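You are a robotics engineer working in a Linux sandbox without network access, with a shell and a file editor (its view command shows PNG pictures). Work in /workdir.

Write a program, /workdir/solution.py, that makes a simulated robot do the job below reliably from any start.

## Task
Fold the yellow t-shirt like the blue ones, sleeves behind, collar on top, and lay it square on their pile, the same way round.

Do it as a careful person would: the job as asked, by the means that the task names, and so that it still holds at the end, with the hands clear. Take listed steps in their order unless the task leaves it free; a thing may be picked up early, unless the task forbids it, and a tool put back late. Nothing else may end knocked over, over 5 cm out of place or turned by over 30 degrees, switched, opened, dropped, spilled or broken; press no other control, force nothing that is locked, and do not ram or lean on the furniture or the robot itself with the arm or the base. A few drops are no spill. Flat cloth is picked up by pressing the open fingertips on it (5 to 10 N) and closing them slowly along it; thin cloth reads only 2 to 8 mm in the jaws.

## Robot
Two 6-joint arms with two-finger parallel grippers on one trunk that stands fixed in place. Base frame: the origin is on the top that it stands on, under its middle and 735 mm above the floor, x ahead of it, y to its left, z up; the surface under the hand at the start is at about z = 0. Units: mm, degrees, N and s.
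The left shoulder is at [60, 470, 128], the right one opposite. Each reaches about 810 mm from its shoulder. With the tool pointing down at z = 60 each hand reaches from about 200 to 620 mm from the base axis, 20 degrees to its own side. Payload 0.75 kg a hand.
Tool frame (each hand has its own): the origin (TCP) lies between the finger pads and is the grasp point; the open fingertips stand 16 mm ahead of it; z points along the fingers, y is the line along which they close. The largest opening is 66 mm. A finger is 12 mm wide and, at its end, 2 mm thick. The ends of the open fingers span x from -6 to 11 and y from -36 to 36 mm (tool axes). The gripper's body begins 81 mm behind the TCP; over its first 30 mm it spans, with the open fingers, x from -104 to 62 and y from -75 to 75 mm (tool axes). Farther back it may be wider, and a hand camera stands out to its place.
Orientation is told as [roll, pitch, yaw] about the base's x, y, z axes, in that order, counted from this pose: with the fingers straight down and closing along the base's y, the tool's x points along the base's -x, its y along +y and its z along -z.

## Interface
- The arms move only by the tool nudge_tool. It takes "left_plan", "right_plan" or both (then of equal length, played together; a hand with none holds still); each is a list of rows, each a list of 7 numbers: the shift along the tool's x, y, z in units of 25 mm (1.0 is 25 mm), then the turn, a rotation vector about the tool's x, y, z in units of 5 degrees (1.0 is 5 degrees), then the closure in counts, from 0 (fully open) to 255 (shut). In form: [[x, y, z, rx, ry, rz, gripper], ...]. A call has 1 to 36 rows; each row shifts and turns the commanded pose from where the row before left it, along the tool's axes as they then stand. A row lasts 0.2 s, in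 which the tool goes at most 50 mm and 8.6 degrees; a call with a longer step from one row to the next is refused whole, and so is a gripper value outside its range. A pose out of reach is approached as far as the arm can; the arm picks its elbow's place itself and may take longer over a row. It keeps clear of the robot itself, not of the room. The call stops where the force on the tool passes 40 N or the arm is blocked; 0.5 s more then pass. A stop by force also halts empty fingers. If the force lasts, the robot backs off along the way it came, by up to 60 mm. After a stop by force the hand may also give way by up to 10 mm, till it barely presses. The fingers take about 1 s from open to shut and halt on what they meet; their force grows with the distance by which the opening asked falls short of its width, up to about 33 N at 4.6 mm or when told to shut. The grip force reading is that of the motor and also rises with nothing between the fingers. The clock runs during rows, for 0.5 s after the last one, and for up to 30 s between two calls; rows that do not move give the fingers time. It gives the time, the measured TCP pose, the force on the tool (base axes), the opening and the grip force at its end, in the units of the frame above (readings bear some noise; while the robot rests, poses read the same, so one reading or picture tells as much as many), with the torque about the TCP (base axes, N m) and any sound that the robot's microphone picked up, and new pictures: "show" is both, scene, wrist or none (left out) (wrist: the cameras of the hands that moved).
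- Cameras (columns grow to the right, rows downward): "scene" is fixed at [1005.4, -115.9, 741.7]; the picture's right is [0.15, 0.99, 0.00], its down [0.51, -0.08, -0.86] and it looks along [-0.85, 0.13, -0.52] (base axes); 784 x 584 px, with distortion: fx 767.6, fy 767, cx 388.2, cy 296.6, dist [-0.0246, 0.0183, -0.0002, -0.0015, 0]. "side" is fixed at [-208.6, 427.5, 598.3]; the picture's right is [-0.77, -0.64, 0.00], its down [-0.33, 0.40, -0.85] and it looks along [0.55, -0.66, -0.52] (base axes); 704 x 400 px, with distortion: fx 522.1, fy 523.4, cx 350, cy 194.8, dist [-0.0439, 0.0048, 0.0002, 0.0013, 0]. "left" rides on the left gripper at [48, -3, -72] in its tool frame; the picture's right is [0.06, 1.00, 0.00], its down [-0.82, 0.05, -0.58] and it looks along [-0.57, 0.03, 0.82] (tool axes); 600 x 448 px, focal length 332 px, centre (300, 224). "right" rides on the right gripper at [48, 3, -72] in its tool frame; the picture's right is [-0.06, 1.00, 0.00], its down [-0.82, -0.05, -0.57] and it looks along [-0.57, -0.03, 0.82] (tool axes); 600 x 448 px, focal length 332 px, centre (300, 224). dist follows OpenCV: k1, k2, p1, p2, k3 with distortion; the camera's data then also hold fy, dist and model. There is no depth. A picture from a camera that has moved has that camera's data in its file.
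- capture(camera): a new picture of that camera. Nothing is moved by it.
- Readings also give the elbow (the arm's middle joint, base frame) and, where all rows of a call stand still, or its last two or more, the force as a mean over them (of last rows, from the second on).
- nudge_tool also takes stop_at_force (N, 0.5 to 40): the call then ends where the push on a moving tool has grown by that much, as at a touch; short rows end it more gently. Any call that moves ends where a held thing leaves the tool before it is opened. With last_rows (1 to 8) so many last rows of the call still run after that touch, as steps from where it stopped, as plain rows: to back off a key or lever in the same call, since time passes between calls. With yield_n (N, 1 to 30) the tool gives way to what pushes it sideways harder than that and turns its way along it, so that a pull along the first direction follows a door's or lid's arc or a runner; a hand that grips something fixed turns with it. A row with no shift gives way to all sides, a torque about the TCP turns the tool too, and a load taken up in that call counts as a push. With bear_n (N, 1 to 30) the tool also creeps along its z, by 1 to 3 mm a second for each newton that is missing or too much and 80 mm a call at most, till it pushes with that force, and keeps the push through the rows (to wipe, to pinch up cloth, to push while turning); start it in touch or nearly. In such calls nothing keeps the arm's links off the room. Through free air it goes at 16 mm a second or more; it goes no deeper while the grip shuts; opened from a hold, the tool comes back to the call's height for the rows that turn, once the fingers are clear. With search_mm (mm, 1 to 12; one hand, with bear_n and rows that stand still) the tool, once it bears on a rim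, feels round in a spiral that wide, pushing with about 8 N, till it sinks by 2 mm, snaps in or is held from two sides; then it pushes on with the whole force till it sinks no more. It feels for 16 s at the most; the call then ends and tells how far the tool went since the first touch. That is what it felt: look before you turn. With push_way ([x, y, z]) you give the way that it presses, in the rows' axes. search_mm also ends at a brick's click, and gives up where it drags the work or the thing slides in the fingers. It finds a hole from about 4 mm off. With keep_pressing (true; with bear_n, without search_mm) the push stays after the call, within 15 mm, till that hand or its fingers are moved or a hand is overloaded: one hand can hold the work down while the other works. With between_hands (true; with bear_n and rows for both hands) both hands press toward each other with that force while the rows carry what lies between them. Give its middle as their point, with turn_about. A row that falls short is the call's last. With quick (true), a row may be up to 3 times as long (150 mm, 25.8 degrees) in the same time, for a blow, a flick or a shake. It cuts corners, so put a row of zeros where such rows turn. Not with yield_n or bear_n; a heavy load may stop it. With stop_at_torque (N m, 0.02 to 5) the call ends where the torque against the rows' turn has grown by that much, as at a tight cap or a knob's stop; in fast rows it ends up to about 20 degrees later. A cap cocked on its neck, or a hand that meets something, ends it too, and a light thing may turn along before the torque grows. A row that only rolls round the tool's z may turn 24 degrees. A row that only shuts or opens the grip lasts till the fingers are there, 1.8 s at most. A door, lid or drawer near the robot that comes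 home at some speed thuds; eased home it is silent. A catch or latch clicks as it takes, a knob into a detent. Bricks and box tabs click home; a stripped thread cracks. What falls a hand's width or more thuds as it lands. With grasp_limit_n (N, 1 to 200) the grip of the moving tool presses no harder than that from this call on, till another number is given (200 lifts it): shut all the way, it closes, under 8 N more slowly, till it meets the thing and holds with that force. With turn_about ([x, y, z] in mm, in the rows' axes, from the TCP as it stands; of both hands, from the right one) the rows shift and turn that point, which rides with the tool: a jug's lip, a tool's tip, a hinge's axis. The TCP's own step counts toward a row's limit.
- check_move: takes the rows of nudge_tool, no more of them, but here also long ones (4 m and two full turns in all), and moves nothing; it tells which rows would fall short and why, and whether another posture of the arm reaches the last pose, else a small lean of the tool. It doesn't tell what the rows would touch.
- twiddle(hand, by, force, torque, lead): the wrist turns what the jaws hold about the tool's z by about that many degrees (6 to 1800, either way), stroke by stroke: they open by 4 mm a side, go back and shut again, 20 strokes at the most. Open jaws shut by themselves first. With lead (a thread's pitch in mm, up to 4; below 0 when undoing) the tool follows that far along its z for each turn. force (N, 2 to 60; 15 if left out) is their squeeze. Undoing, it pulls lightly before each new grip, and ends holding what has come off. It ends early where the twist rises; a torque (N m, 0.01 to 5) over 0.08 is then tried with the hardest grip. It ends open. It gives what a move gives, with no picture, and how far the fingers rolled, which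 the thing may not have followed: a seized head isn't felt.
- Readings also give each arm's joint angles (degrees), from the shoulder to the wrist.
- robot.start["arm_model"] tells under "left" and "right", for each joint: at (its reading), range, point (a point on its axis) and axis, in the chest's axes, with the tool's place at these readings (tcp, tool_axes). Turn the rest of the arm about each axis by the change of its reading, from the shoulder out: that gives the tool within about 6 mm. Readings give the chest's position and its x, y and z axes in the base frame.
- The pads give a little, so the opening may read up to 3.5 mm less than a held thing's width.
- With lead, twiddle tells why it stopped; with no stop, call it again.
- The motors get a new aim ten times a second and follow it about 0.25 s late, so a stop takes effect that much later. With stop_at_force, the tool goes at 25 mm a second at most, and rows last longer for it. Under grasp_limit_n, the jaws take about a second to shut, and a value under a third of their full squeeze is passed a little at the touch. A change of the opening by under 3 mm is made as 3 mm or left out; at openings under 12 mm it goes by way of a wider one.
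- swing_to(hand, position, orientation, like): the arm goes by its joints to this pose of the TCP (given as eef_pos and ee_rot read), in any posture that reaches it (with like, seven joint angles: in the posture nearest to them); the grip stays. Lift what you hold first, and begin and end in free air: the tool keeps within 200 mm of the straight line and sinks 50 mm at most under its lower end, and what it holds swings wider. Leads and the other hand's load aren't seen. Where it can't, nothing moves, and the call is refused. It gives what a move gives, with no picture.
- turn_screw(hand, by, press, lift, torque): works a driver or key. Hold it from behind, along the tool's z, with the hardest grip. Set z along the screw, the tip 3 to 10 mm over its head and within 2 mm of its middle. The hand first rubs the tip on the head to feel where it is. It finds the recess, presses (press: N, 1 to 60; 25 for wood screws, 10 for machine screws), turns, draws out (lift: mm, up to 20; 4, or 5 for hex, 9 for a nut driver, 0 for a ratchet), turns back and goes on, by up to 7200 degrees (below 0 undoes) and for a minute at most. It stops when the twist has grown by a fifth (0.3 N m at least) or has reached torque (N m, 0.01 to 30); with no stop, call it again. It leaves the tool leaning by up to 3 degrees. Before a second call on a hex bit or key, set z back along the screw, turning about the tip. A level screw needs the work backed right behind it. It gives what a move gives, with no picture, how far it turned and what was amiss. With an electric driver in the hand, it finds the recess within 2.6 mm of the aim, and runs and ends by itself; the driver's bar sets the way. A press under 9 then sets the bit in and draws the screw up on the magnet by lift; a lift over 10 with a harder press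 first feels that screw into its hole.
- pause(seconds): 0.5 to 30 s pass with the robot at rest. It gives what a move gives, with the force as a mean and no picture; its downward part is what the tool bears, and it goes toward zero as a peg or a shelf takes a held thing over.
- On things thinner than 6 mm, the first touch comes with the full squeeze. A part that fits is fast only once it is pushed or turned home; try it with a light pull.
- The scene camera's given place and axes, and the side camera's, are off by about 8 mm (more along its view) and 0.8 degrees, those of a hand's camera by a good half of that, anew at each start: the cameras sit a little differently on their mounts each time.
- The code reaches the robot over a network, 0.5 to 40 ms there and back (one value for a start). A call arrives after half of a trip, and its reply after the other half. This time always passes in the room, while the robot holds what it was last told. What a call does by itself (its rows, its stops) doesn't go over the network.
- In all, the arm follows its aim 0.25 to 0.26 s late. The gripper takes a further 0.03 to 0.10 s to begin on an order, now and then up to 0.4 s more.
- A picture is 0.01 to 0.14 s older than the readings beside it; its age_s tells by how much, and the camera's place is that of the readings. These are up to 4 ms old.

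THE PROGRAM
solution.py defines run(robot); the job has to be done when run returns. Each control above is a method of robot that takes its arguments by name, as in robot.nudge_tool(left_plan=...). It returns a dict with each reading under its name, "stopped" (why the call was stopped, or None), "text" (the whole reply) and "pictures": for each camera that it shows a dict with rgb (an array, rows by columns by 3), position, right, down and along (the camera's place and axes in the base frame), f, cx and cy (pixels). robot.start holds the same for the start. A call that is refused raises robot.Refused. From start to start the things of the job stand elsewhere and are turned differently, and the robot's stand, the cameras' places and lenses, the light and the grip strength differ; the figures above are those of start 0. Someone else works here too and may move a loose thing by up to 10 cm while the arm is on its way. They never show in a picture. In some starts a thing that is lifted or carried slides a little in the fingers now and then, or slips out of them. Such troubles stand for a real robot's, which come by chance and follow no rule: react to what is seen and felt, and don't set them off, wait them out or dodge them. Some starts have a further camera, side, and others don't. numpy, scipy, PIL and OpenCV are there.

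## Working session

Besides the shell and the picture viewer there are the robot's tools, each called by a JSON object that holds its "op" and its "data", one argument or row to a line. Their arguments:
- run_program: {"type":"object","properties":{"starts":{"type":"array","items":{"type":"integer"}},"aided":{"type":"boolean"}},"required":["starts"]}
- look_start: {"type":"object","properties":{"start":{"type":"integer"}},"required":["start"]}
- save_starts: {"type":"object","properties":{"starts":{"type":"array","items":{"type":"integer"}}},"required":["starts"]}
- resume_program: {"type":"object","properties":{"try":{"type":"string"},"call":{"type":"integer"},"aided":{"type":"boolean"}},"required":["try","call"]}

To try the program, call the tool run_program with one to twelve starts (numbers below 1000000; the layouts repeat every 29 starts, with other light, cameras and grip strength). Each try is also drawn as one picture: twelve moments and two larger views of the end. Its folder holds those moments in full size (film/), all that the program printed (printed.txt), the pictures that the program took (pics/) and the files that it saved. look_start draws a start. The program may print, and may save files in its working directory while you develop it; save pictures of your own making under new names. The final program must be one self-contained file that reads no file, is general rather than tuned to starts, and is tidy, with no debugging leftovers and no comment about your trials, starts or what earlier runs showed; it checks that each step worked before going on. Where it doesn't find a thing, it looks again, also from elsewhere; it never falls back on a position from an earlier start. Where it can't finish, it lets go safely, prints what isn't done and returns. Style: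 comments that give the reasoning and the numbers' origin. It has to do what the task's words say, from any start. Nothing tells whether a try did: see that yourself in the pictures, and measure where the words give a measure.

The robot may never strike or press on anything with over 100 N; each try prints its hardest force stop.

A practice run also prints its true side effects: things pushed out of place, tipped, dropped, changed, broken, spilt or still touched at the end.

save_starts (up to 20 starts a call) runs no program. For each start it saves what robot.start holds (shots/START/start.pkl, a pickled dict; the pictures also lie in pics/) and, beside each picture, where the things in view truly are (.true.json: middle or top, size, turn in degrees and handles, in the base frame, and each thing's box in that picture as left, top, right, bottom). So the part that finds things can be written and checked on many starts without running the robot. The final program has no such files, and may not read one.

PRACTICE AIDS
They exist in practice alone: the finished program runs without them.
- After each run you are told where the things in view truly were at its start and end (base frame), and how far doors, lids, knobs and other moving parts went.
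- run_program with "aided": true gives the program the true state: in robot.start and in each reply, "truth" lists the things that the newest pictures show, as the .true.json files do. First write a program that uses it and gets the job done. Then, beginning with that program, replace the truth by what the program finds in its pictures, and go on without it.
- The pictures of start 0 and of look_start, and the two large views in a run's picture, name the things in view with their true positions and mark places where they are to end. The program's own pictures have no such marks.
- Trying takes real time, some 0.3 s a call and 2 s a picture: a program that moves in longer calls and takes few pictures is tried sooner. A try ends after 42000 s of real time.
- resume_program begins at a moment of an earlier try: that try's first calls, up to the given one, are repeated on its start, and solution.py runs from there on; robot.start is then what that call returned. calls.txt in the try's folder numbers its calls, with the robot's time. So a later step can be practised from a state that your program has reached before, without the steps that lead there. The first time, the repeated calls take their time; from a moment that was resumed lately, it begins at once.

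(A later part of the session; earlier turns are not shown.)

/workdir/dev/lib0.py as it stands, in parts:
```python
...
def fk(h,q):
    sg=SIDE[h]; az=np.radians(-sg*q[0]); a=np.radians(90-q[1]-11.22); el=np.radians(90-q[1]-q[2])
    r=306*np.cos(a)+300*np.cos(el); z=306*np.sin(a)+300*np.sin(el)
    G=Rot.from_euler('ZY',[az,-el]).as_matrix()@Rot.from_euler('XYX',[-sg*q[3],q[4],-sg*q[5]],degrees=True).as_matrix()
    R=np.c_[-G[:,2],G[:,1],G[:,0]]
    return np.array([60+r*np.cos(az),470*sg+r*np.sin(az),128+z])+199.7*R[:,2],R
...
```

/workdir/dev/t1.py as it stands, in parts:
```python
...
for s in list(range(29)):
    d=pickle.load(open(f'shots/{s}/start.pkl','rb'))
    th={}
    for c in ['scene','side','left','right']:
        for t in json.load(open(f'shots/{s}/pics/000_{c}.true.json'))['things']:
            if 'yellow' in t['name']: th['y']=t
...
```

View /workdir/view/a.jpg

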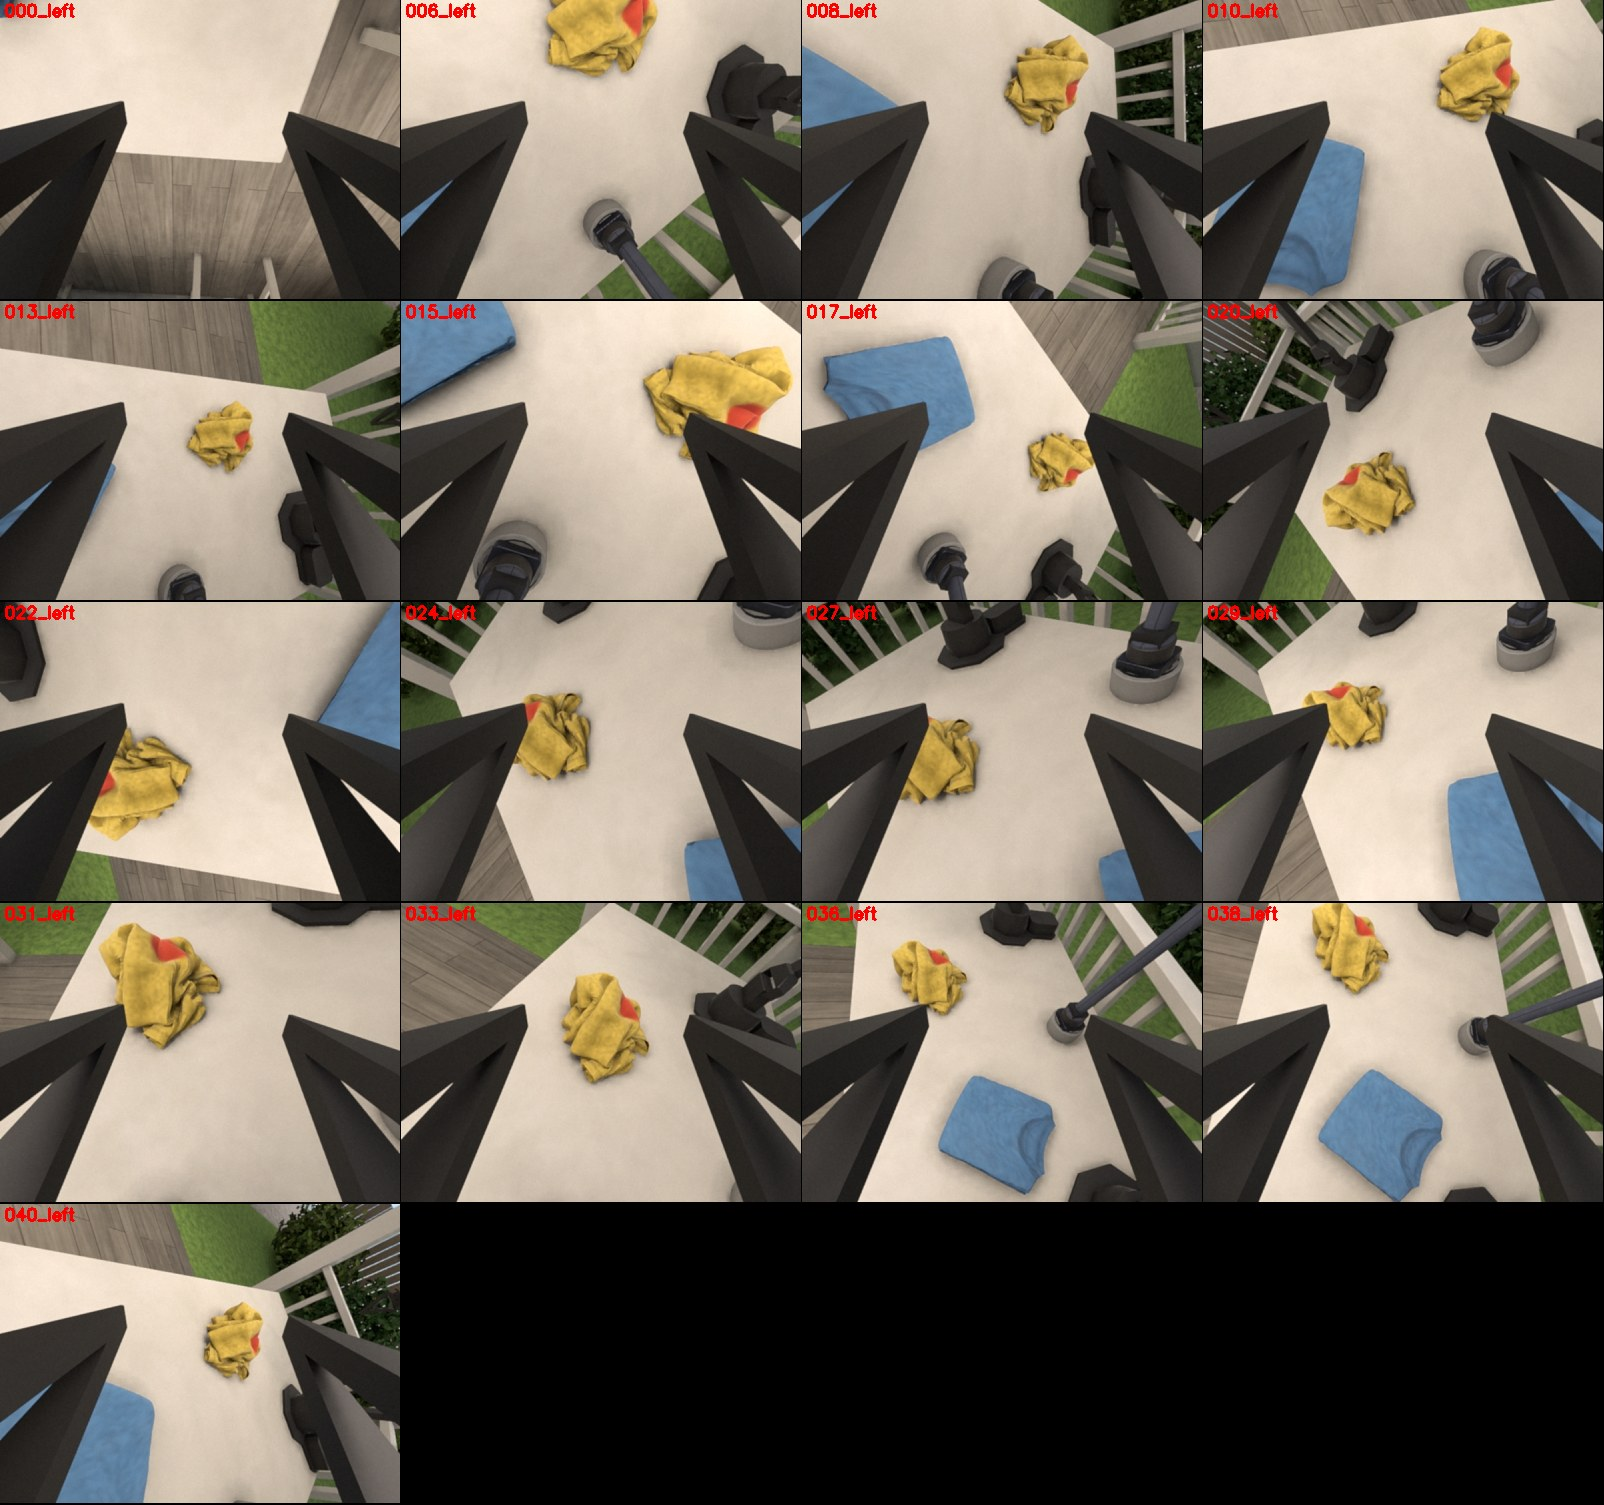

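```bash
cd /workdir; cat > dev/ba0.py <<'E'
import sys; sys.path.insert(0,'/workdir/dev')
from lib0 import *
from scipy.optimize import least_squares
from scipy.sparse import lil_matrix
import itertools
def load(run):
    L=pickle.load(open(run+'/log.pkl','rb')); V=[]
    for n,tag,c,r,st in L:
        if c in H:
            p=r['pictures'][c]; V.append(dict(h=c,rgb=p['rgb'],c=np.array(p['position']),R=Rot.from_matrix(np.c_[p['right'],p['down'],p['along']]).as_matrix(),f=p['f'],q=np.array(st[c+'_joint angles'])[[0,1,3,4,5,6]],st=st))
    return V
def tracks(V):
    masks={}
    for h in H:
        g=np.stack([v['rgb'].max(2) for v in V if v['h']==h]).astype(float)
        masks[h]=(cv2.dilate((np.percentile(g,75,axis=0)<110).astype(np.uint8),np.ones((15,15)))==0).astype(np.uint8)
    sift=cv2.SIFT_create(3000,contrastThreshold=0.012)
    for v in V:
        k,d=sift.detectAndCompute(cv2.cvtColor(v['rgb'],cv2.COLOR_RGB2GRAY),masks[v['h']])
        v['k']=np.array([x.pt for x in k]); v['d']=np.sqrt(d/d.sum(1,keepdims=True))
        v['ray']=np.c_[(v['k']-[299.5,223.5])/v['f'],np.ones(len(k))]; v['ray']/=np.linalg.norm(v['ray'],axis=1,keepdims=True)
    M=[]
    for i,j in itertools.combinations(range(len(V)),2):
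        a,b=V[i],V[j]; S=a['d']@b['d'].T; best=S.argmax(1); s=np.sort(S,1)[:,-2:]; d=np.sqrt(np.maximum(2-2*s,0))
        ok=(d[:,1]<0.72*d[:,0])&(S.argmax(0)[best]==np.arange(len(best)))
        ia=np.nonzero(ok)[0]; ib=best[ok]
        M.append((i,j,a['ray'][ia],b['ray'][ib]))
    return M
def epi(C,R,M):
    out=[]
    for i,j,ra,rb in M:
        a=ra@R[i].T; b=rb@R[j].T; t=C[j]-C[i]; t=t/np.linalg.norm(t)
        na=np.cross(t,a); nb=np.cross(t,b)
        out.append((na*b).sum(1)/np.sqrt((na**2).sum(1)+(nb**2).sum(1)+1e-6)*332)
    return out
if __name__=='__main__':
  for run in sys.argv[1:]:
    V=load(run); M=tracks(V); M=[m for m in M if len(m[2])>=8]
    print(run,len(M),sum(len(m[2]) for m in M))
    pickle.dump(([{k:v[k] for k in('h','c','R','f','q','st')} for v in V],M),open(run+'/m.pkl','wb'))
    e=epi([v['c'] for v in V],[v['R'] for v in V],M)
    print(np.percentile(np.abs(np.concatenate(e)),[25,50,75,90]))
E
python3 dev/ba0.py runs/006_start10 runs/006_start8 runs/006_start4 runs/006_start26
cat > dev/ba1.py <<'E'
from ba0 import *
np.set_printoptions(precision=2,suppress=True,linewidth=200)
for run in sys.argv[1:]:
    V,M=pickle.load(open(run+'/m.pkl','rb'))
    M=[(i,j,a[:40],b[:40]) for i,j,a,b in M]
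    for v in V:
        p,R=fk(v['h'],v['q']); v['cp']=R.T@(v['c']-p); v['cR']=R.T@v['R']
    def model(x):
        C=[];Rs=[]
        for v in V:
            y=x[:12] if v['h']=='left' else x[12:]
            p,R=fk(v['h'],v['q']+y[:6]); C.append(p+R@(v['cp']+y[6:9])); Rs.append(R@v['cR']@Rot.from_rotvec(y[9:12],degrees=True).as_matrix())
        return C,Rs
    sig=np.tile([2]*6+[3]*3+[.4]*3,2)
    f=lambda x:np.r_[np.concatenate(epi(*model(x),M)),x/sig]
    x=np.zeros(24)
    for sc in (10,3,1): x=least_squares(f,x,loss='cauchy',f_scale=sc,max_nfev=15).x
    print(run,np.percentile(np.abs(f(x)[:-24]),[25,50,75,90])); print(x.reshape(2,12))
    C,Rs=model(x)
    print('rot err',np.array([np.degrees(Rot.from_matrix(R@v['R'].T).magnitude()) for R,v in zip(Rs,V)]))
    print('tcp err',np.array([np.linalg.norm(fk(v['h'],v['q']+(x[:6] if v['h']=='left' else x[12:18]))[0]-fk(v['h'],v['q'])[0]) for v in V]))
E
cd dev; python3 ba1.py ../runs/006_start10 ../runs/006_start8 ../runs/006_start4 ../runs/006_start26
```

```text
runs/006_start10 304 9761
[ 2.5568817   6.07242697 11.10364572 18.08381133]
runs/006_start8 331 11210
[ 1.91189955  4.68360862 10.23379228 16.82936709]
runs/006_start4 317 12474
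[ 1.50154899  3.39012017  7.35936532 14.92434805]
runs/006_start26 395 12885
[ 1.46388216  3.46696007  6.96568284 22.48588936]
../runs/006_start10 [0.18 0.39 0.81 4.18]
[[-1.43  0.23  0.08  2.04  0.36 -3.16  0.43  1.22 -2.1  -0.96 -0.43  0.27]
 [-0.18  0.42  0.15  1.49 -2.72 -2.26  0.75 -5.37  1.08 -0.37  0.46  0.02]]
rot err [3.13 1.44 3.25 3.72 4.35 3.82 4.36 3.19 2.74 3.92 3.75 1.59 1.56 3.63 3.11 1.21 2.64 2.79 2.38 3.16 3.42 3.44 4.04 3.78 4.18 4.13 4.41 4.23 3.79 3.69 3.49 3.51]
tcp err [ 6.65  6.84  7.93  6.69  8.44  5.32  9.44  5.1   8.57 11.46  8.51  9.96 11.08  7.63  6.95  6.53  9.31 10.04  9.34 10.91 11.74 10.45 12.16 11.31 11.36 11.47 11.15 11.21 10.88 10.81 11.21 10.95]
../runs/006_start8 [ 0.16  0.36  0.89 22.01]
[[-0.27  0.5  -0.42  1.52 -1.33 -0.71 -1.51 -2.01  3.99  0.02  0.04 -0.  ]
 [-0.3   0.4   0.28 -0.85 -0.85 -1.73  0.51  1.69  1.87 -0.06 -0.05 -0.18]]
rot err [1.98 1.65 1.63 1.8  2.03 1.88 2.31 2.13 2.03 2.28 2.26 1.83 1.9  2.34 2.23 1.85 2.31 2.28 2.09 2.07 2.18 2.39 1.83 2.15 1.44 1.56 1.24 1.22 1.32 1.24 1.4  1.38]
tcp err [6.66 6.7  6.68 7.91 8.17 8.11 9.04 7.48 9.26 9.1  9.12 8.18 8.79 7.69 7.79 8.1  6.46 5.81 6.74 6.69 6.19 4.3  6.65 5.64 7.9  8.55 8.12 8.11 9.2  8.85 8.7  9.07]
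../runs/006_start4 [ 0.39  0.9   1.93 23.21]
[[ 0.38  0.58 -0.79 -0.35 -2.11 -0.09  1.07  0.63 -1.77  0.01  0.06 -0.06]
 [-1.99  0.51 -0.66  0.58  2.25  0.34  0.86  3.04 -1.08  0.03 -0.1  -0.1 ]]
rot err [2.3  2.34 2.55 2.48 2.51 2.49 1.93 2.16 1.95 1.9  1.92 1.89 1.86 1.89 1.96 1.91 3.31 3.26 2.3  3.3  3.56 3.68 3.38 3.52 2.7  1.55 1.31 2.13 1.07 1.65 1.52 1.53]
tcp err [ 9.78 11.44 12.55 11.38 10.57 11.74  9.97 10.32  9.27  9.83  9.81  7.38  7.64  9.88  9.82  8.58 18.41 13.69  7.05 15.53 16.65 11.6  12.8  11.74 14.11 14.43 14.65 14.   13.83 12.57 12.21 14.98]
../runs/006_start26 [ 0.17  0.42  1.27 38.05]
[[-1.06 -0.19  0.04  1.46  0.54  2.56  8.06 -3.02 -1.85 -0.26  0.18  0.13]
 [-0.15 -0.29  0.19  1.23 -1.84 -0.93 -3.15 -1.5  -0.79  0.1  -0.01  0.03]]
rot err [3.74 4.54 4.33 3.75 3.6  3.67 2.94 3.3  3.74 3.03 3.03 4.34 4.08 2.54 2.96 4.21 2.18 2.2  2.25 2.3  2.29 2.07 2.4  2.22 2.54 2.56 2.67 2.64 2.69 2.68 2.65 2.67]
tcp err [5.58 4.66 5.88 4.71 5.65 4.23 7.95 5.42 6.99 9.56 7.12 7.03 8.3  6.88 6.5  4.51 6.51 6.26 6.71 6.26 5.91 6.03 5.8  6.02 6.32 7.28 6.78 6.5  7.64 7.31 7.2  7.48]
```

```bash
cd /workdir/dev; cat > ba2.py <<'E'
from ba0 import *
np.set_printoptions(precision=2,suppress=True,linewidth=200)
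def grav(h,q):
    # gravity torque per joint by finite differences of potential energy (N m), sign: direction in which gravity turns the joint
    def U(q):
        a=np.radians(90-q[1]-11.22); el=np.radians(90-q[1]-q[2]); p,R=fk(h,q)
        ze=.306*np.sin(a); zw=ze+.3*np.sin(el)
        return 9.81*(.79*.7*ze+.74*(ze+zw)/2+.7*(zw+.09*R[2,2]-0.0*R[2,0]))
    return np.array([-(U(q+np.eye(6)[i]*.01)-U(q))/np.radians(.01) for i in range(6)])
def prep(run):
    V,M=pickle.load(open(run+'/m.pkl','rb'))
    prev={}
    for v in V:
        p,R=fk(v['h'],v['q']); v['cp']=R.T@(v['c']-p); v['cR']=R.T@v['R']; v['g']=grav(v['h'],v['q'])
        v['dir']=np.clip((v['q']-prev.get(v['h'],v['q']))/2,-1,1); prev[v['h']]=v['q']
    I=np.concatenate([[m[0]]*len(m[2]) for m in M]); J=np.concatenate([[m[1]]*len(m[2]) for m in M])
    return V,I,J,np.vstack([m[2] for m in M]),np.vstack([m[3] for m in M])
def epi2(C,R,I,J,A,B):
    C=np.array(C);R=np.array(R)
    a=np.einsum('nij,nj->ni',R[I],A); b=np.einsum('nij,nj->ni',R[J],B); t=C[J]-C[I]; t/=np.linalg.norm(t,axis=1,keepdims=True)
    na=np.cross(t,a); nb=np.cross(t,b)
    return (na*b).sum(1)/np.sqrt((na**2).sum(1)+(nb**2).sum(1)+1e-6)*332
def model(V,x,mode):
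    C=[];Rs=[]
    for v in V:
        y=x[:12] if v['h']=='left' else x[12:24]
        dq=y[:6].copy()
        if 'g' in mode: dq+=x[24:30]*v['g']
        if 'd' in mode: dq+=x[30:36]*v['dir']
        if 's' in mode: dq+=x[36:42]*np.tanh(v['g']/.05)
        p,R=fk(v['h'],v['q']+dq); C.append(p+R@(v['cp']+y[6:9])); Rs.append(R@v['cR']@Rot.from_rotvec(y[9:12],degrees=True).as_matrix())
    return C,Rs
def fit(f,x,sig,scales):
    for sc in scales:
        for it in range(4):
            r=f(x); Jm=np.stack([(f(x+np.eye(len(x))[i]*1e-3)-r)/1e-3 for i in range(len(x))],1)
            w=1/(1+(r/sc)**2)**2/.5**2/4
            Hh=(Jm.T*w)@Jm+np.diag(1/sig**2)
            x=x-np.linalg.solve(Hh,(Jm.T*w)@r+x/sig**2)
    return x,np.sqrt(np.diag(np.linalg.inv(Hh)))
if __name__=='__main__':
  for run in sys.argv[1:]:
    V,I,J,A,B=prep(run)
    sig=np.r_[np.tile([2]*6+[3]*3+[.4]*3,2),[1]*18]
    x0=np.zeros(42)
    for mode in ('','g','gd','gds'):
        f=lambda x:epi2(*model(V,x,mode),I,J,A,B)
        x,sd=fit(f,x0,sig,(20,8,3,1.5) if not mode else (3,1.5,)); x0=x
        r=np.abs(f(x)); print(run,mode,np.percentile(r,[25,50,75]),(r<1).mean().round(3))
    print(x[:24].reshape(2,12)); print(x[24:].reshape(3,6)); print('sd',sd[:12],sd[24:])
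E
python3 ba2.py ../runs/006_start10 ../runs/006_start8 ../runs/006_start4 ../runs/006_start26
```

```text
../runs/006_start10  [0.17 0.38 0.79] 0.805
../runs/006_start10 g [0.17 0.38 0.78] 0.806
../runs/006_start10 gd [0.15 0.33 0.71] 0.815
../runs/006_start10 gds [0.14 0.32 0.71] 0.817
[[-1.28  0.13  0.26  2.03  0.39 -3.22  0.01  1.3  -1.74 -1.01 -0.4   0.05]
 [-0.12  0.24  0.57  1.45 -2.73 -2.35  1.05 -4.49  0.3  -0.45  0.32  0.08]]
[[-0.    0.01 -0.14 -0.26  0.09  0.  ]
 [ 0.02 -0.01 -0.04 -0.05 -0.03 -0.04]
 [-0.    0.09  0.21  0.04 -0.07  0.  ]]
sd [0.03 0.82 0.82 0.01 0.01 0.39 0.13 0.34 0.2  0.02 0.23 0.32] [1.   0.01 0.02 0.06 0.04 1.   0.   0.01 0.01 0.   0.   0.02 1.   0.82 0.82 0.01 0.01 1.  ]
../runs/006_start8  [0.15 0.34 0.76] 0.794
../runs/006_start8 g [0.14 0.33 0.76] 0.795
../runs/006_start8 gd [0.14 0.31 0.72] 0.799
../runs/006_start8 gds [0.14 0.31 0.72] 0.799
[[-0.17  0.21 -0.27  1.51 -1.38 -0.52 -1.98 -1.77  4.68  0.03 -0.06  0.05]
 [-0.22  0.24  0.41 -0.87 -0.85 -1.7   0.57  1.91  1.85 -0.08 -0.05 -0.15]]
[[ 0.   -0.   -0.02 -0.06  0.16  0.  ]
 [ 0.01  0.01 -0.03 -0.02 -0.01 -0.  ]
 [ 0.    0.11  0.03  0.03 -0.02  0.  ]]
sd [0.03 0.82 0.82 0.01 0.01 0.39 0.14 0.32 0.19 0.02 0.22 0.32] [1.   0.   0.02 0.06 0.04 1.   0.   0.01 0.01 0.   0.   0.02 1.   0.82 0.82 0.01 0.01 1.  ]
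../runs/006_start4  [0.34 0.8  1.67] 0.573
../runs/006_start4 g [0.33 0.77 1.66] 0.589
../runs/006_start4 gd [0.27 0.62 1.25] 0.676
../runs/006_start4 gds [0.27 0.61 1.22] 0.687
[[ 1.1   0.33 -1.1  -0.37 -2.12  0.29  1.17  0.07 -0.47  0.05  0.01 -0.07]
 [-1.86 -0.38 -0.04  0.72  2.04  0.13  1.65  2.91 -0.91 -0.04 -0.27 -0.08]]
[[-0.    0.05  0.22  1.1   0.17 -0.  ]
 [-0.02 -0.2  -0.22 -0.18 -0.11 -0.21]
 [-0.   -0.02 -0.28 -0.21  0.    0.  ]]
sd [0.04 0.82 0.82 0.01 0.01 0.39 0.14 0.34 0.19 0.01 0.22 0.32] [1.   0.01 0.02 0.07 0.04 1.   0.   0.01 0.01 0.   0.   0.02 1.   0.82 0.82 0.02 0.01 1.  ]
../runs/006_start26  [0.15 0.36 0.93] 0.763
../runs/006_start26 g [0.15 0.36 0.91] 0.765
../runs/006_start26 gd [0.14 0.33 0.88] 0.769
../runs/006_start26 gds [0.14 0.32 0.87] 0.77
[[-0.96 -0.12 -0.11  1.53  0.57  2.65  7.99 -2.64 -2.46 -0.2   0.11  0.06]
 [-0.07 -0.32  0.3   1.25 -1.85 -0.86 -2.52 -1.64 -1.95  0.05  0.03  0.  ]]
[[-0.    0.02  0.01  0.22 -0.1  -0.  ]
 [ 0.01 -0.04 -0.05 -0.03 -0.02 -0.03]
 [-0.   -0.11  0.05 -0.09  0.01  0.  ]]
sd [0.03 0.82 0.82 0.02 0.02 0.39 0.18 0.4  0.26 0.02 0.22 0.32] [1.   0.01 0.03 0.06 0.05 1.   0.   0.01 0.01 0.   0.   0.02 1.   0.82 0.82 0.01 0.01 1.  ]
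```

```bash
cd /workdir; cat runs/005_start10/calls.txt | tr '\n' ';'; echo; head -14 runs/006_start8/calls.txt | tr '\n' ';'; cat > dev/tab.py <<'E'
import sys; sys.path.insert(0,'/workdir/dev')
import pickle,json,numpy as np,cv2
def proj(p,P):
    R=np.array([p['right'],p['down'],p['along']]); X=(P-p['position'])@R.T
    x=X[...,:2]/X[...,2:]; d=p.get('dist',np.zeros(5)); r2=(x**2).sum(-1,keepdims=True)
    x=x*(1+d[0]*r2+d[1]*r2**2); u=x*p['f']+[p['cx'],p['cy']]; u[X[...,2]<0]=-1
    return u.astype(np.float32)
xs=np.arange(-250,760,4.); ys=np.arange(900,-900,-4.)
P=np.stack(np.broadcast_arrays(xs[::-1,None],ys[None,:],0.),-1)
ims=[]
for s in range(29):
    d=pickle.load(open(f'shots/{s}/start.pkl','rb')); out=np.zeros(P.shape,np.uint8)
    for c,p in d['pictures'].items():
        u=proj(p,P); im=cv2.remap(p['rgb'],u[...,0],u[...,1],cv2.INTER_LINEAR)
        out=np.where((im.astype(int).sum(2)>out.astype(int).sum(2))[...,None],im,out)
    out=np.ascontiguousarray(out[...,::-1])
    px=lambda x,y:(int((900-y)/4),int((756-x)/4))
    for x in (0,500): cv2.line(out,px(x,900),px(x,-900),(0,0,255),1)
    for y in (470,-470): cv2.circle(out,px(60,y),25,(0,0,0),-1)
    cv2.circle(out,px(0,0),11,(0,0,0),-1)
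    for c in ('scene','side'):
      for t in json.load(open(f'shots/{s}/pics/000_{c}.true.json'))['things']:
        if 'yaw' in t: cv2.fillPoly(out,[np.int32([px(*(np.array(t['centre'][:2])+np.array([[np.cos(a:=np.radians(t['yaw'])),-np.sin(a)],[np.sin(a),np.cos(a)]])@[i*94,j*114])) for i,j in((1,1),(1,-1),(-1,-1),(-1,1))])],(255,100,0))
        else: cv2.circle(out,px(*t['centre'][:2]),22,(0,220,255),-1)
    cv2.putText(out,str(s),(5,25),0,0.9,(0,0,255),2); ims.append(cv2.resize(out,None,fx=.8,fy=.8,interpolation=cv2.INTER_AREA))
ims.append(ims[0]*0)
cv2.imwrite('view/a.jpg',np.vstack([np.hstack(ims[i*5:i*5+5]) for i in range(6)]))
E
python3 dev/tab.py
```

```text
1 2.5 s nudge_tool;2 2.5 s capture;3 2.5 s capture;4 2.5 s capture;5 2.5 s capture;6 4.6 s nudge_tool;7 4.6 s capture;8 6.7 s nudge_tool;9 6.7 s capture;10 12.3 s nudge_tool;11 12.3 s capture;12 14.6 s nudge_tool;13 16.7 s nudge_tool;14 16.7 s capture;15 16.7 s capture;16 16.7 s capture;17 16.7 s capture;
1 1.2 s nudge_tool;2 1.2 s capture;3 1.2 s capture;4 7.2 s nudge_tool;5 7.2 s capture;6 9.6 s nudge_tool;7 9.6 s capture;8 11.3 s nudge_tool;9 11.4 s capture;10 12.9 s nudge_tool;11 12.9 s capture;12 14.9 s nudge_tool;13 14.9 s capture;14 17.4 s nudge_tool;
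```

View /workdir/view/a.jpg

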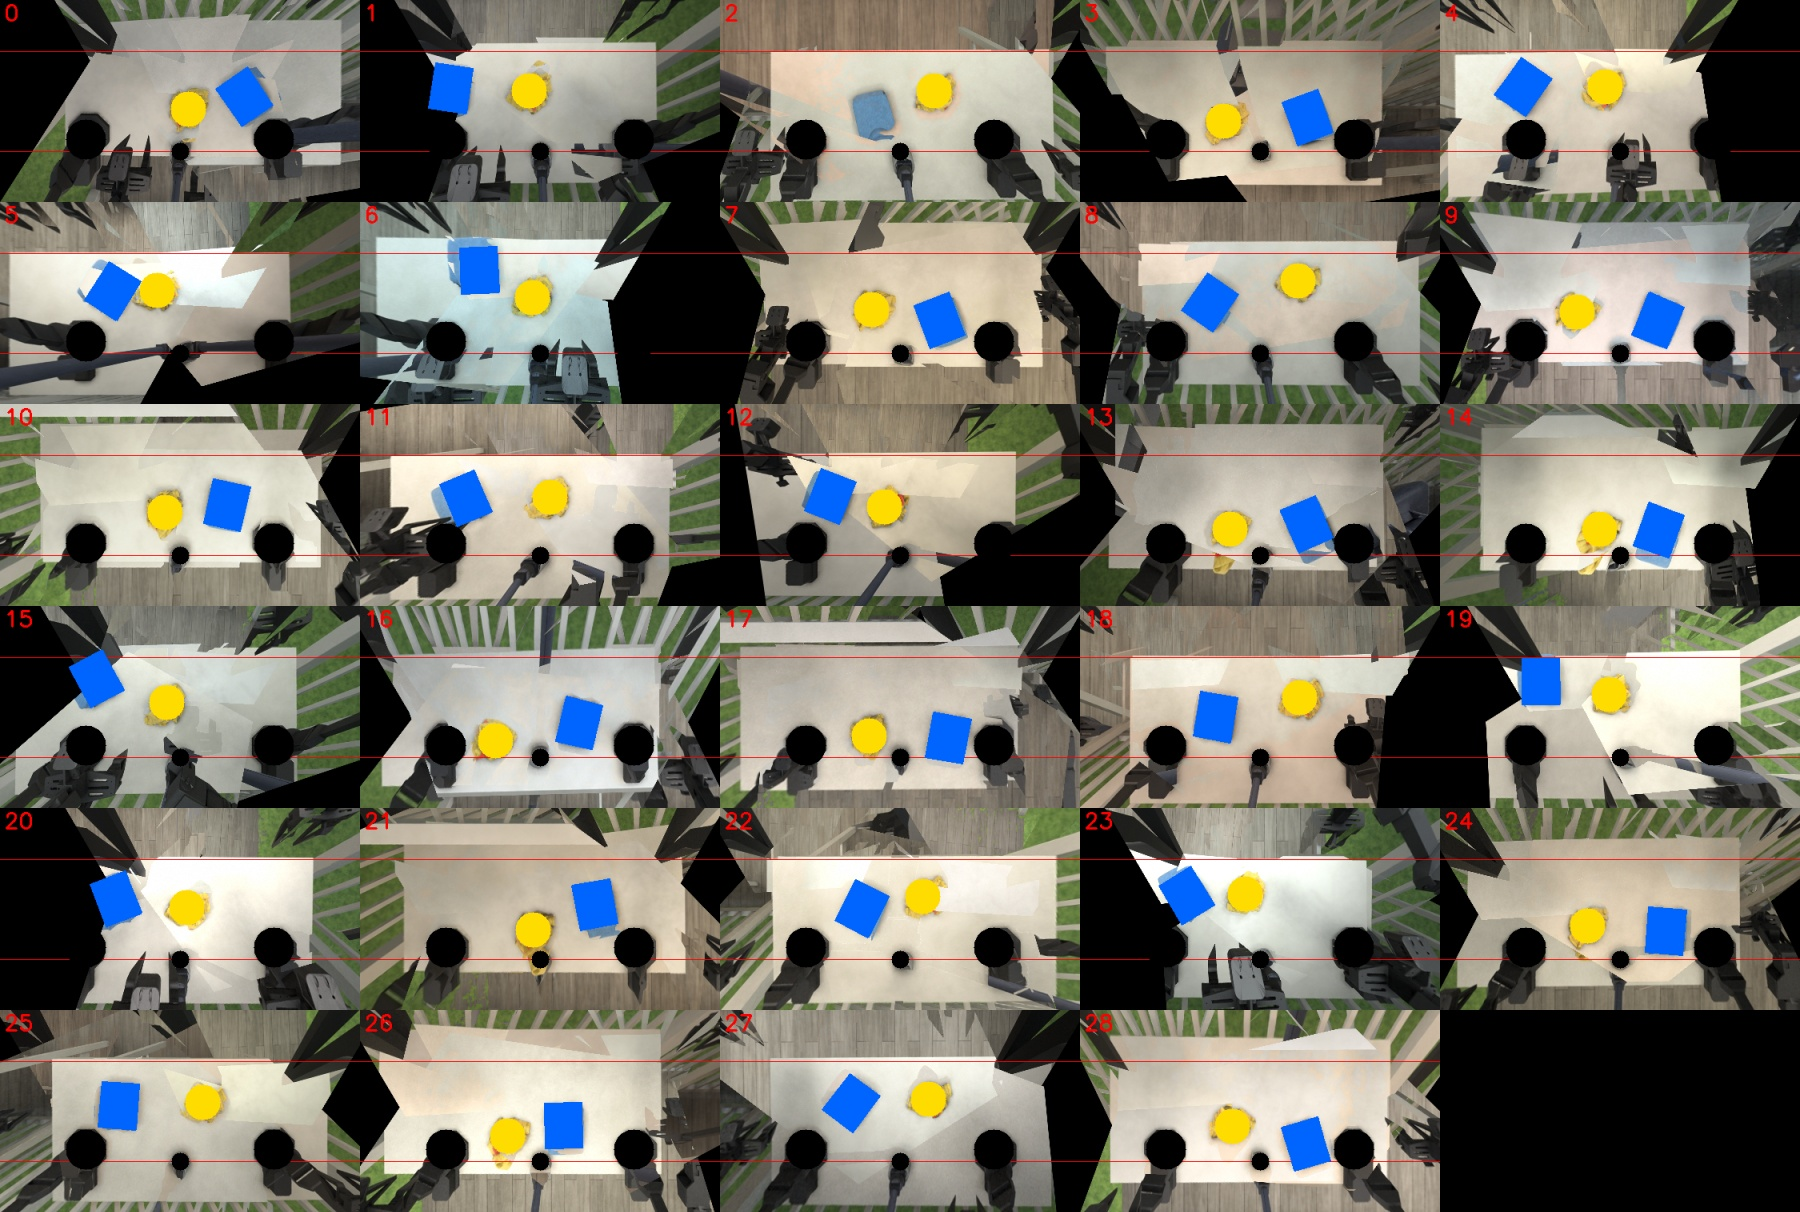

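```bash
mkdir -p /workdir/src; cd /workdir; cat > src/a_arm.py <<'E'
import itertools

import cv2
import numpy as np
from scipy.spatial.transform import Rotation

HANDS = ("left", "right")
SIDE = {"left": 1, "right": -1}
OTHER = {"left": "right", "right": "left"}
UP = np.array([0.0, 0.0, 1.0])


# ---------------------------------------------------------------- geometry

def unit(v):
    v = np.asarray(v, float)
    return v / max(np.linalg.norm(v), 1e-9)


def heading(degrees):
    return np.array([np.cos(np.radians(degrees)), np.sin(np.radians(degrees))])


def bearing(v):
    return np.degrees(np.arctan2(v[1], v[0]))


def across(v):
    """The level vector a quarter turn to the left of v."""
    return np.array([-v[1], v[0]])


def at(xy, z=0.0):
    return np.array([xy[0], xy[1], z], float)


def turn(axis, degrees):
    """Rotation matrix about an axis."""
    x, y, z = unit(axis)
    k = np.array([[0, -z, y], [z, 0, -x], [-y, x, 0]])
    a = np.radians(degrees)
    return np.eye(3) + np.sin(a) * k + (1 - np.cos(a)) * k @ k


def turn_between(a, b):
    """Rotation vector (degrees, in a's axes) that takes the frame a to b."""
    return Rotation.from_matrix(a.T @ b).as_rotvec(degrees=True)


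def blend(a, b, t):
    """The frame that lies the fraction t of the way from a to b."""
    return a @ Rotation.from_rotvec(turn_between(a, b) * t, degrees=True).as_matrix()


# -------------------------------------------------------------- kinematics
# Link lengths and joint ranges are those of robot.start["arm_model"].

UPPER_ARM, FOREARM, WRIST_TO_TCP = 306.0, 300.0, 199.7
UPPER_ARM_CRANK = 11.22       # degrees that the elbow stands ahead of the upright at reading 0
JOINT_RANGE = np.array([[-175, 175], [-104, 70], [2, 178], [-175, 175], [-105, 126], [-175, 175]])
TIP = 16.0                    # fingertips ahead of the TCP
X, Y, Z = np.eye(3)
FINGERS_DOWN = np.diag([-1.0, 1.0, -1.0])


def shoulder(hand):
    return np.array([60.0, 470.0 * SIDE[hand], 128.0])


def chain(hand, q):
    """Elbow, wrist, TCP and tool axes at the six joint angles q."""
    s = SIDE[hand]
    swing = turn(Z, -s * q[0])
    fore = swing @ turn(Y, q[1] + q[2] - 90)
    elbow = shoulder(hand) + swing @ turn(Y, q[1] + UPPER_ARM_CRANK) @ Z * UPPER_ARM
    wrist = elbow + FOREARM * fore[:, 0]
    g = fore @ turn(X, -s * q[3]) @ turn(Y, q[4]) @ turn(X, -s * q[5])
    return elbow, wrist, wrist + WRIST_TO_TCP * g[:, 0], np.c_[-g[:, 2], g[:, 1], g[:, 0]]


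def forward(hand, q):
    return chain(hand, q)[2:]


def inverse(hand, p, axes):
    """Joint angles for a tool pose, elbow up and wrist bent downward. A pose beyond
    the arm's length gives an elbow angle under its range, by a degree for each mm."""
    s = SIDE[hand]
    w = p - WRIST_TO_TCP * axes[:, 2] - shoulder(hand)
    out, dist = np.hypot(w[0], w[1]), np.linalg.norm(w)
    cosine = (UPPER_ARM ** 2 + dist ** 2 - FOREARM ** 2) / (2 * UPPER_ARM * dist)
    upper = np.arctan2(w[2], out) + np.arccos(np.clip(cosine, -1, 1))
    fore = np.degrees(np.arctan2(w[2] - UPPER_ARM * np.sin(upper), out - UPPER_ARM * np.cos(upper)))
    q1 = 90 - np.degrees(upper) - UPPER_ARM_CRANK
    q2 = 90 - q1 - fore - max(0.0, dist - UPPER_ARM - FOREARM)
    g = (turn(Z, bearing(w)) @ turn(Y, -fore)).T @ np.c_[axes[:, 2], axes[:, 1], -axes[:, 0]]
    roll, bend, spin = np.degrees([np.arctan2(g[1, 0], -g[2, 0]), np.arccos(np.clip(g[0, 0], -1, 1)),
                                   np.arctan2(g[0, 1], g[0, 2])])
    return np.array([-s * bearing(w), q1, q2, -s * roll, bend, -s * spin])


def slack(q):
    """Degrees to the nearest end of a joint's range. The elbow counts as at its end
    at 22 degrees (10 mm short of straight), the wrist at a bend of 12 degrees (where its
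    two rolls line up), the forearm at a roll of 110 (beyond, the hand is upside down)."""
    return min((q - JOINT_RANGE[:, 0]).min(), (JOINT_RANGE[:, 1] - q).min(),
               q[2] - 22, q[4] - 12, 110 - abs(q[3]))


# The hand as balls in the tool frame (x, y, z, radius): fingers, the rail that they run
# on (75 mm to each side), the motor (to x = -104), the camera and the wrist.
HAND_BALLS = np.array([[0, 0, -5, 22], [0, 22, -45, 24], [0, -22, -45, 24], [0, 50, -98, 28],
                       [0, -50, -98, 28], [0, 0, -105, 40], [-68, 0, -105, 38], [52, 0, -85, 32],
                       [0, 0, -155, 42], [0, 0, -200, 45]], float)


def arm_balls(hand, q):
    """Balls (x, y, z, radius) that cover the moving arm; the hand's come first."""
    elbow, wrist, p, axes = chain(hand, q)
    links = [(wrist + (elbow - wrist) * t, 42) for t in np.linspace(0.17, 1, 6)]
    links += [(elbow + (shoulder(hand) - elbow) * t, 45) for t in np.linspace(0.2, 1, 5)]
    return np.vstack([np.c_[p + HAND_BALLS[:, :3] @ axes.T, HAND_BALLS[:, 3]]] + [[*c, r] for c, r in links])


def gap(a, b):
    """Least distance between two sets of balls."""
    return (np.linalg.norm(a[:, None, :3] - b[None, :, :3], axis=2) - a[:, None, 3] - b[None, :, 3]).min()


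# The trunk is a pole on a round foot; each arm stands on a plate.
POLE_FOOT, ARM_PLATE = 45.0, 110.0
POLE_BALLS = np.array([[0, 0, 20, 50]] + [[0, 0, z, 28] for z in range(60, 700, 35)] + [[20, 0, 740, 70]], float)
BASE_BALLS = np.array([[60, y, z, r] for y in (470, -470) for z, r in ((-30, 110), (60, 75), (125, 65))], float)
FIXED_BALLS = np.vstack([POLE_BALLS, BASE_BALLS])

# A hand camera's place and its axes (right, down, along) in the tool frame.
CAMERA_PLACE = {hand: np.array([48.0, -3.0 * SIDE[hand], -72.0]) for hand in HANDS}
CAMERA_AXES = {hand: Rotation.from_matrix(np.transpose(
    [[0.06 * s, 1, 0], [-0.82, 0.05 * s, -0.575], [-0.57, 0.03 * s, 0.82]])).as_matrix() for hand, s in SIDE.items()}


def camera_pose(hand, place, target, top):
    """The tool pose that puts the camera at a place, looking at a target, with the
    picture's top toward the compass bearing top."""
    along = unit(np.subtract(target, place))
    down = -unit(at(heading(top)) - along * (at(heading(top)) @ along))
    axes = np.c_[np.cross(down, along), down, along] @ CAMERA_AXES[hand].T
    return place - axes @ CAMERA_PLACE[hand], axes


class Trouble(Exception):
    """A step did not work out; the caller lets go and looks again."""


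class Arms:
    """Moves the hands by their true poses: the readings plus each joint's zero error."""

    def __init__(self, robot):
        self.robot = robot
        self.state = robot.start
        self.zero_error = {hand: np.zeros(6) for hand in HANDS}
        self.mount_error = {hand: np.zeros(6) for hand in HANDS}
        self.closure = {hand: 0 for hand in HANDS}

    def read_pose(self, hand):
        axes = Rotation.from_euler("xyz", self.state[hand + "_ee_rot"], degrees=True).as_matrix()
        return np.array(self.state[hand + "_eef_pos"], float), axes @ FINGERS_DOWN

    def joints(self, hand):
        return inverse(hand, *self.read_pose(hand)) + self.zero_error[hand]

    def pose(self, hand):
        return forward(hand, self.joints(hand))

    def width(self, hand):
        return self.state[hand + "_width"]

    def rows(self, hand, path, closure):
        """Rows that lead along a path of true joint angles. They start from the measured
        pose, so that sag and friction never add up from one call to the next."""
        p, axes = self.read_pose(hand)
        rows = []
        for q, count in zip(path, np.broadcast_to(closure, len(path))):
            new_p, new_axes = forward(hand, q - self.zero_error[hand])
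            step = np.r_[axes.T @ (new_p - p) / 25, turn_between(axes, new_axes) / 5]
            rows.append([float(v) for v in step] + [int(count)])
            p, axes = new_p, new_axes
        return rows

    def call(self, rows, **options):
        """Plays rows, 36 to a call. Tells whether they all ran."""
        for first in range(0, len(next(iter(rows.values()))), 36):
            plans = {hand + "_plan": plan[first:first + 36] for hand, plan in rows.items()}
            self.state = self.robot.nudge_tool(**plans, **options)
            for hand in rows:
                self.closure[hand] = plans[hand + "_plan"][-1][6]
            if self.state["stopped"] or "out of reach" in self.state["text"]:
                return False
        return True

    def play(self, paths, closure=None, step=45.0, **options):
        """Moves hands together through lists of joint angles. Rows are put in between
        where a step would be longer than step mm or than a row's 8.6 degrees."""
        paths = {hand: [self.joints(hand)] + list(path) for hand, path in paths.items()}
        most = 24.0 if options.get("quick") else 8.0
        fine = {hand: [] for hand in paths}
        for i in range(len(next(iter(paths.values()))) - 1):
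            for parts in itertools.count(1):
                legs = {hand: np.linspace(path[i], path[i + 1], parts + 1) for hand, path in paths.items()}
                poses = [[forward(hand, q) for q in leg] for hand, leg in legs.items()]
                if all(np.linalg.norm(b[0] - a[0]) <= step and np.linalg.norm(turn_between(a[1], b[1])) <= most
                       for leg in poses for a, b in zip(leg, leg[1:])):
                    break
            for hand, leg in legs.items():
                fine[hand].extend(leg[1:])
        closure = closure or {}
        return self.call({hand: self.rows(hand, path, closure.get(hand, self.closure[hand]))
                          for hand, path in fine.items()}, **options)

    def line(self, goals, step=40.0, **options):
        """Moves hands together on straight lines to tool poses."""
        now = {hand: self.pose(hand) for hand in goals}
        parts = int(max(max(np.linalg.norm(p - now[hand][0]) / step,
                            np.linalg.norm(turn_between(now[hand][1], axes)) / 7.5)
                        for hand, (p, axes) in goals.items())) + 1
        return self.play({hand: [inverse(hand, now[hand][0] + (p - now[hand][0]) * t, blend(now[hand][1], axes, t))
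                                 for t in np.linspace(0, 1, parts + 1)[1:]]
                          for hand, (p, axes) in goals.items()}, **options)

    def still(self, closures, count=1, **options):
        """Rows that stand still and only set the fingers."""
        return self.call({hand: [[0.0] * 6 + [int(c)] for c in np.broadcast_to(closure, count)]
                          for hand, closure in closures.items()}, **options)

    def shoot(self, hand):
        return View(self, hand, self.robot.capture(camera=hand)["pictures"][hand])


class View:
    """One picture of a hand camera, with the joint angles at which it was taken."""

    def __init__(self, arms, hand, picture):
        self.hand, self.rgb, self.f = hand, np.asarray(picture["rgb"]), picture["f"]
        self.centre = np.array([picture["cx"], picture["cy"]]) - 0.5
        self.read = {h: inverse(h, *arms.read_pose(h)) for h in HANDS}
        p, axes = forward(hand, self.read[hand])
        given = Rotation.from_matrix(np.transpose([picture[k] for k in ("right", "down", "along")])).as_matrix()
        self.mount = axes.T @ (picture["position"] - p), axes.T @ given
        self.locate(arms.zero_error[hand], arms.mount_error[hand])

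    def locate(self, zero_error, mount_error):
        p, axes = forward(self.hand, self.read[self.hand] + zero_error)
        self.place = p + axes @ (self.mount[0] + mount_error[:3])
        self.axes = axes @ self.mount[1] @ Rotation.from_rotvec(mount_error[3:], degrees=True).as_matrix()

    def pixels(self, points):
        local = (points - self.place) @ self.axes
        return local[..., :2] / np.maximum(local[..., 2:], 1.0) * self.f + self.centre

    def rays(self, pixels):
        """Unit rays in the camera's own axes."""
        rays = np.c_[(pixels - self.centre) / self.f, np.ones(len(pixels))]
        return rays / np.linalg.norm(rays, axis=1, keepdims=True)


# ------------------------------------------------------------- calibration

def match_views(views):
    """SIFT matches between all pairs of views: the two views' numbers and the two rays."""
    sift = cv2.SIFT_create(1500, contrastThreshold=0.012)
    found = []
    for view in views:
        # The arms move from view to view, so nothing on them or at their outline may count.
        allowed = cv2.erode(view.clear.astype(np.uint8), np.ones((11, 11), np.uint8))
        points, looks = sift.detectAndCompute(cv2.cvtColor(view.rgb, cv2.COLOR_RGB2GRAY), allowed)
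        found.append(None if len(points) < 10 else
                     (view.rays(np.array([k.pt for k in points])), np.sqrt(looks / looks.sum(1, keepdims=True))))
    matches = []
    for i, j in itertools.combinations([i for i, f in enumerate(found) if f], 2):
        alike = found[i][1] @ found[j][1].T
        best = alike.argmax(1)
        second, first = np.sqrt(np.maximum(2 - 2 * np.partition(alike, -2, axis=1)[:, -2:], 0)).T
        good = np.flatnonzero((first < 0.75 * second) & (alike.argmax(0)[best] == np.arange(len(best))))
        # At most 60 a pair, so that two nearly equal views do not outvote the rest.
        good = good[np.argsort((first / (second + 1e-9))[good])[:60]]
        matches += [(i, j, found[i][0][k], found[j][0][best[k]]) for k in good]
    return [np.array(column) for column in zip(*matches)]


def calibrate(arms, views):
    """Finds the joints' zero errors and the cameras' mounting errors: with the right ones,
    the two rays to a thing seen in two views meet. Returns the share of matches that do."""
    first, second, rays_a, rays_b = match_views(views)

    def misses(x):
        for view in views:
            view.locate(*x.reshape(2, 2, 6)[HANDS.index(view.hand)])
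        places, axes = np.array([v.place for v in views]), np.array([v.axes for v in views])
        a, b = np.einsum("nij,nj->ni", axes[first], rays_a), np.einsum("nij,nj->ni", axes[second], rays_b)
        base = places[second] - places[first]
        na, nb = np.cross(base, a), np.cross(base, b)
        return views[0].f * (na * b).sum(1) / np.sqrt((na ** 2).sum(1) + (nb ** 2).sum(1) + 1e-6)

    # Expected sizes: the tool is said to be off by some mm and 2 to 6 degrees, which leaves
    # little to the big joints; a camera's mount by some 4 mm and half a degree.
    spread = np.tile([1.0, 0.6, 0.6, 2, 2, 2, 3, 3, 3, 0.4, 0.4, 0.4], 2)
    x = np.zeros(24)
    for tolerance in np.repeat([20, 8, 3, 1.5], 4):      # pixels; false matches drop out as it narrows
        miss = misses(x)
        slope = np.stack([(misses(x + 1e-3 * e) - miss) / 1e-3 for e in np.eye(24)], 1)
        # Matches of one view share its joints' play, so they count as if good to 3 pixels only.
        weighted = slope.T / (1 + (miss / tolerance) ** 2) ** 2 / 3.0 ** 2
        x -= np.linalg.solve(weighted @ slope + np.diag(spread ** -2.0), weighted @ miss + x / spread ** 2)
    for hand, (zero_error, mount_error) in zip(HANDS, x.reshape(2, 2, 6)):
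        arms.zero_error[hand], arms.mount_error[hand] = zero_error, mount_error
    return np.mean(np.abs(misses(x)) < 1.5)
E
cd dev; cat > t2.py <<'E'
import sys; sys.path.insert(0,'/workdir/src')
from a_arm import *
import lib0,pickle
for h in HANDS:
    q=np.array([30,10,70,20,80,-100.]); print(forward(h,q)[0],lib0.fk(h,q)[0],inverse(h,*forward(h,q)).round(2))
# finger masks
ims=[]
for run in ('10','8','4','26'):
    L=pickle.load(open(f'/workdir/runs/006_start{run}/log.pkl','rb'))
    row=[]
    for h in HANDS:
        g=np.stack([r['pictures'][c]['rgb'].max(2) for n,t,c,r,st in L if c==h]); row.append(np.percentile(g,85,axis=0).astype(np.uint8))
    ims.append(row)
im=np.hstack([np.min([r[i] for r in ims],0) for i in (0,1)]); im2=np.hstack([np.max([r[i] for r in ims],0) for i in (0,1)])
cv2.imwrite('/workdir/view/a.jpg',np.dstack([im,im2,im2]))
E
python3 t2.py
```

```text
[435.51394086 175.52741311 289.37050728] [435.51394086 175.52741311 289.37050728] [  30.   10.   70.   20.   80. -100.]
[ 435.51394086 -175.52741311  289.37050728] [ 435.51394086 -175.52741311  289.37050728] [  30.   10.   70.   20.   80. -100.]
```

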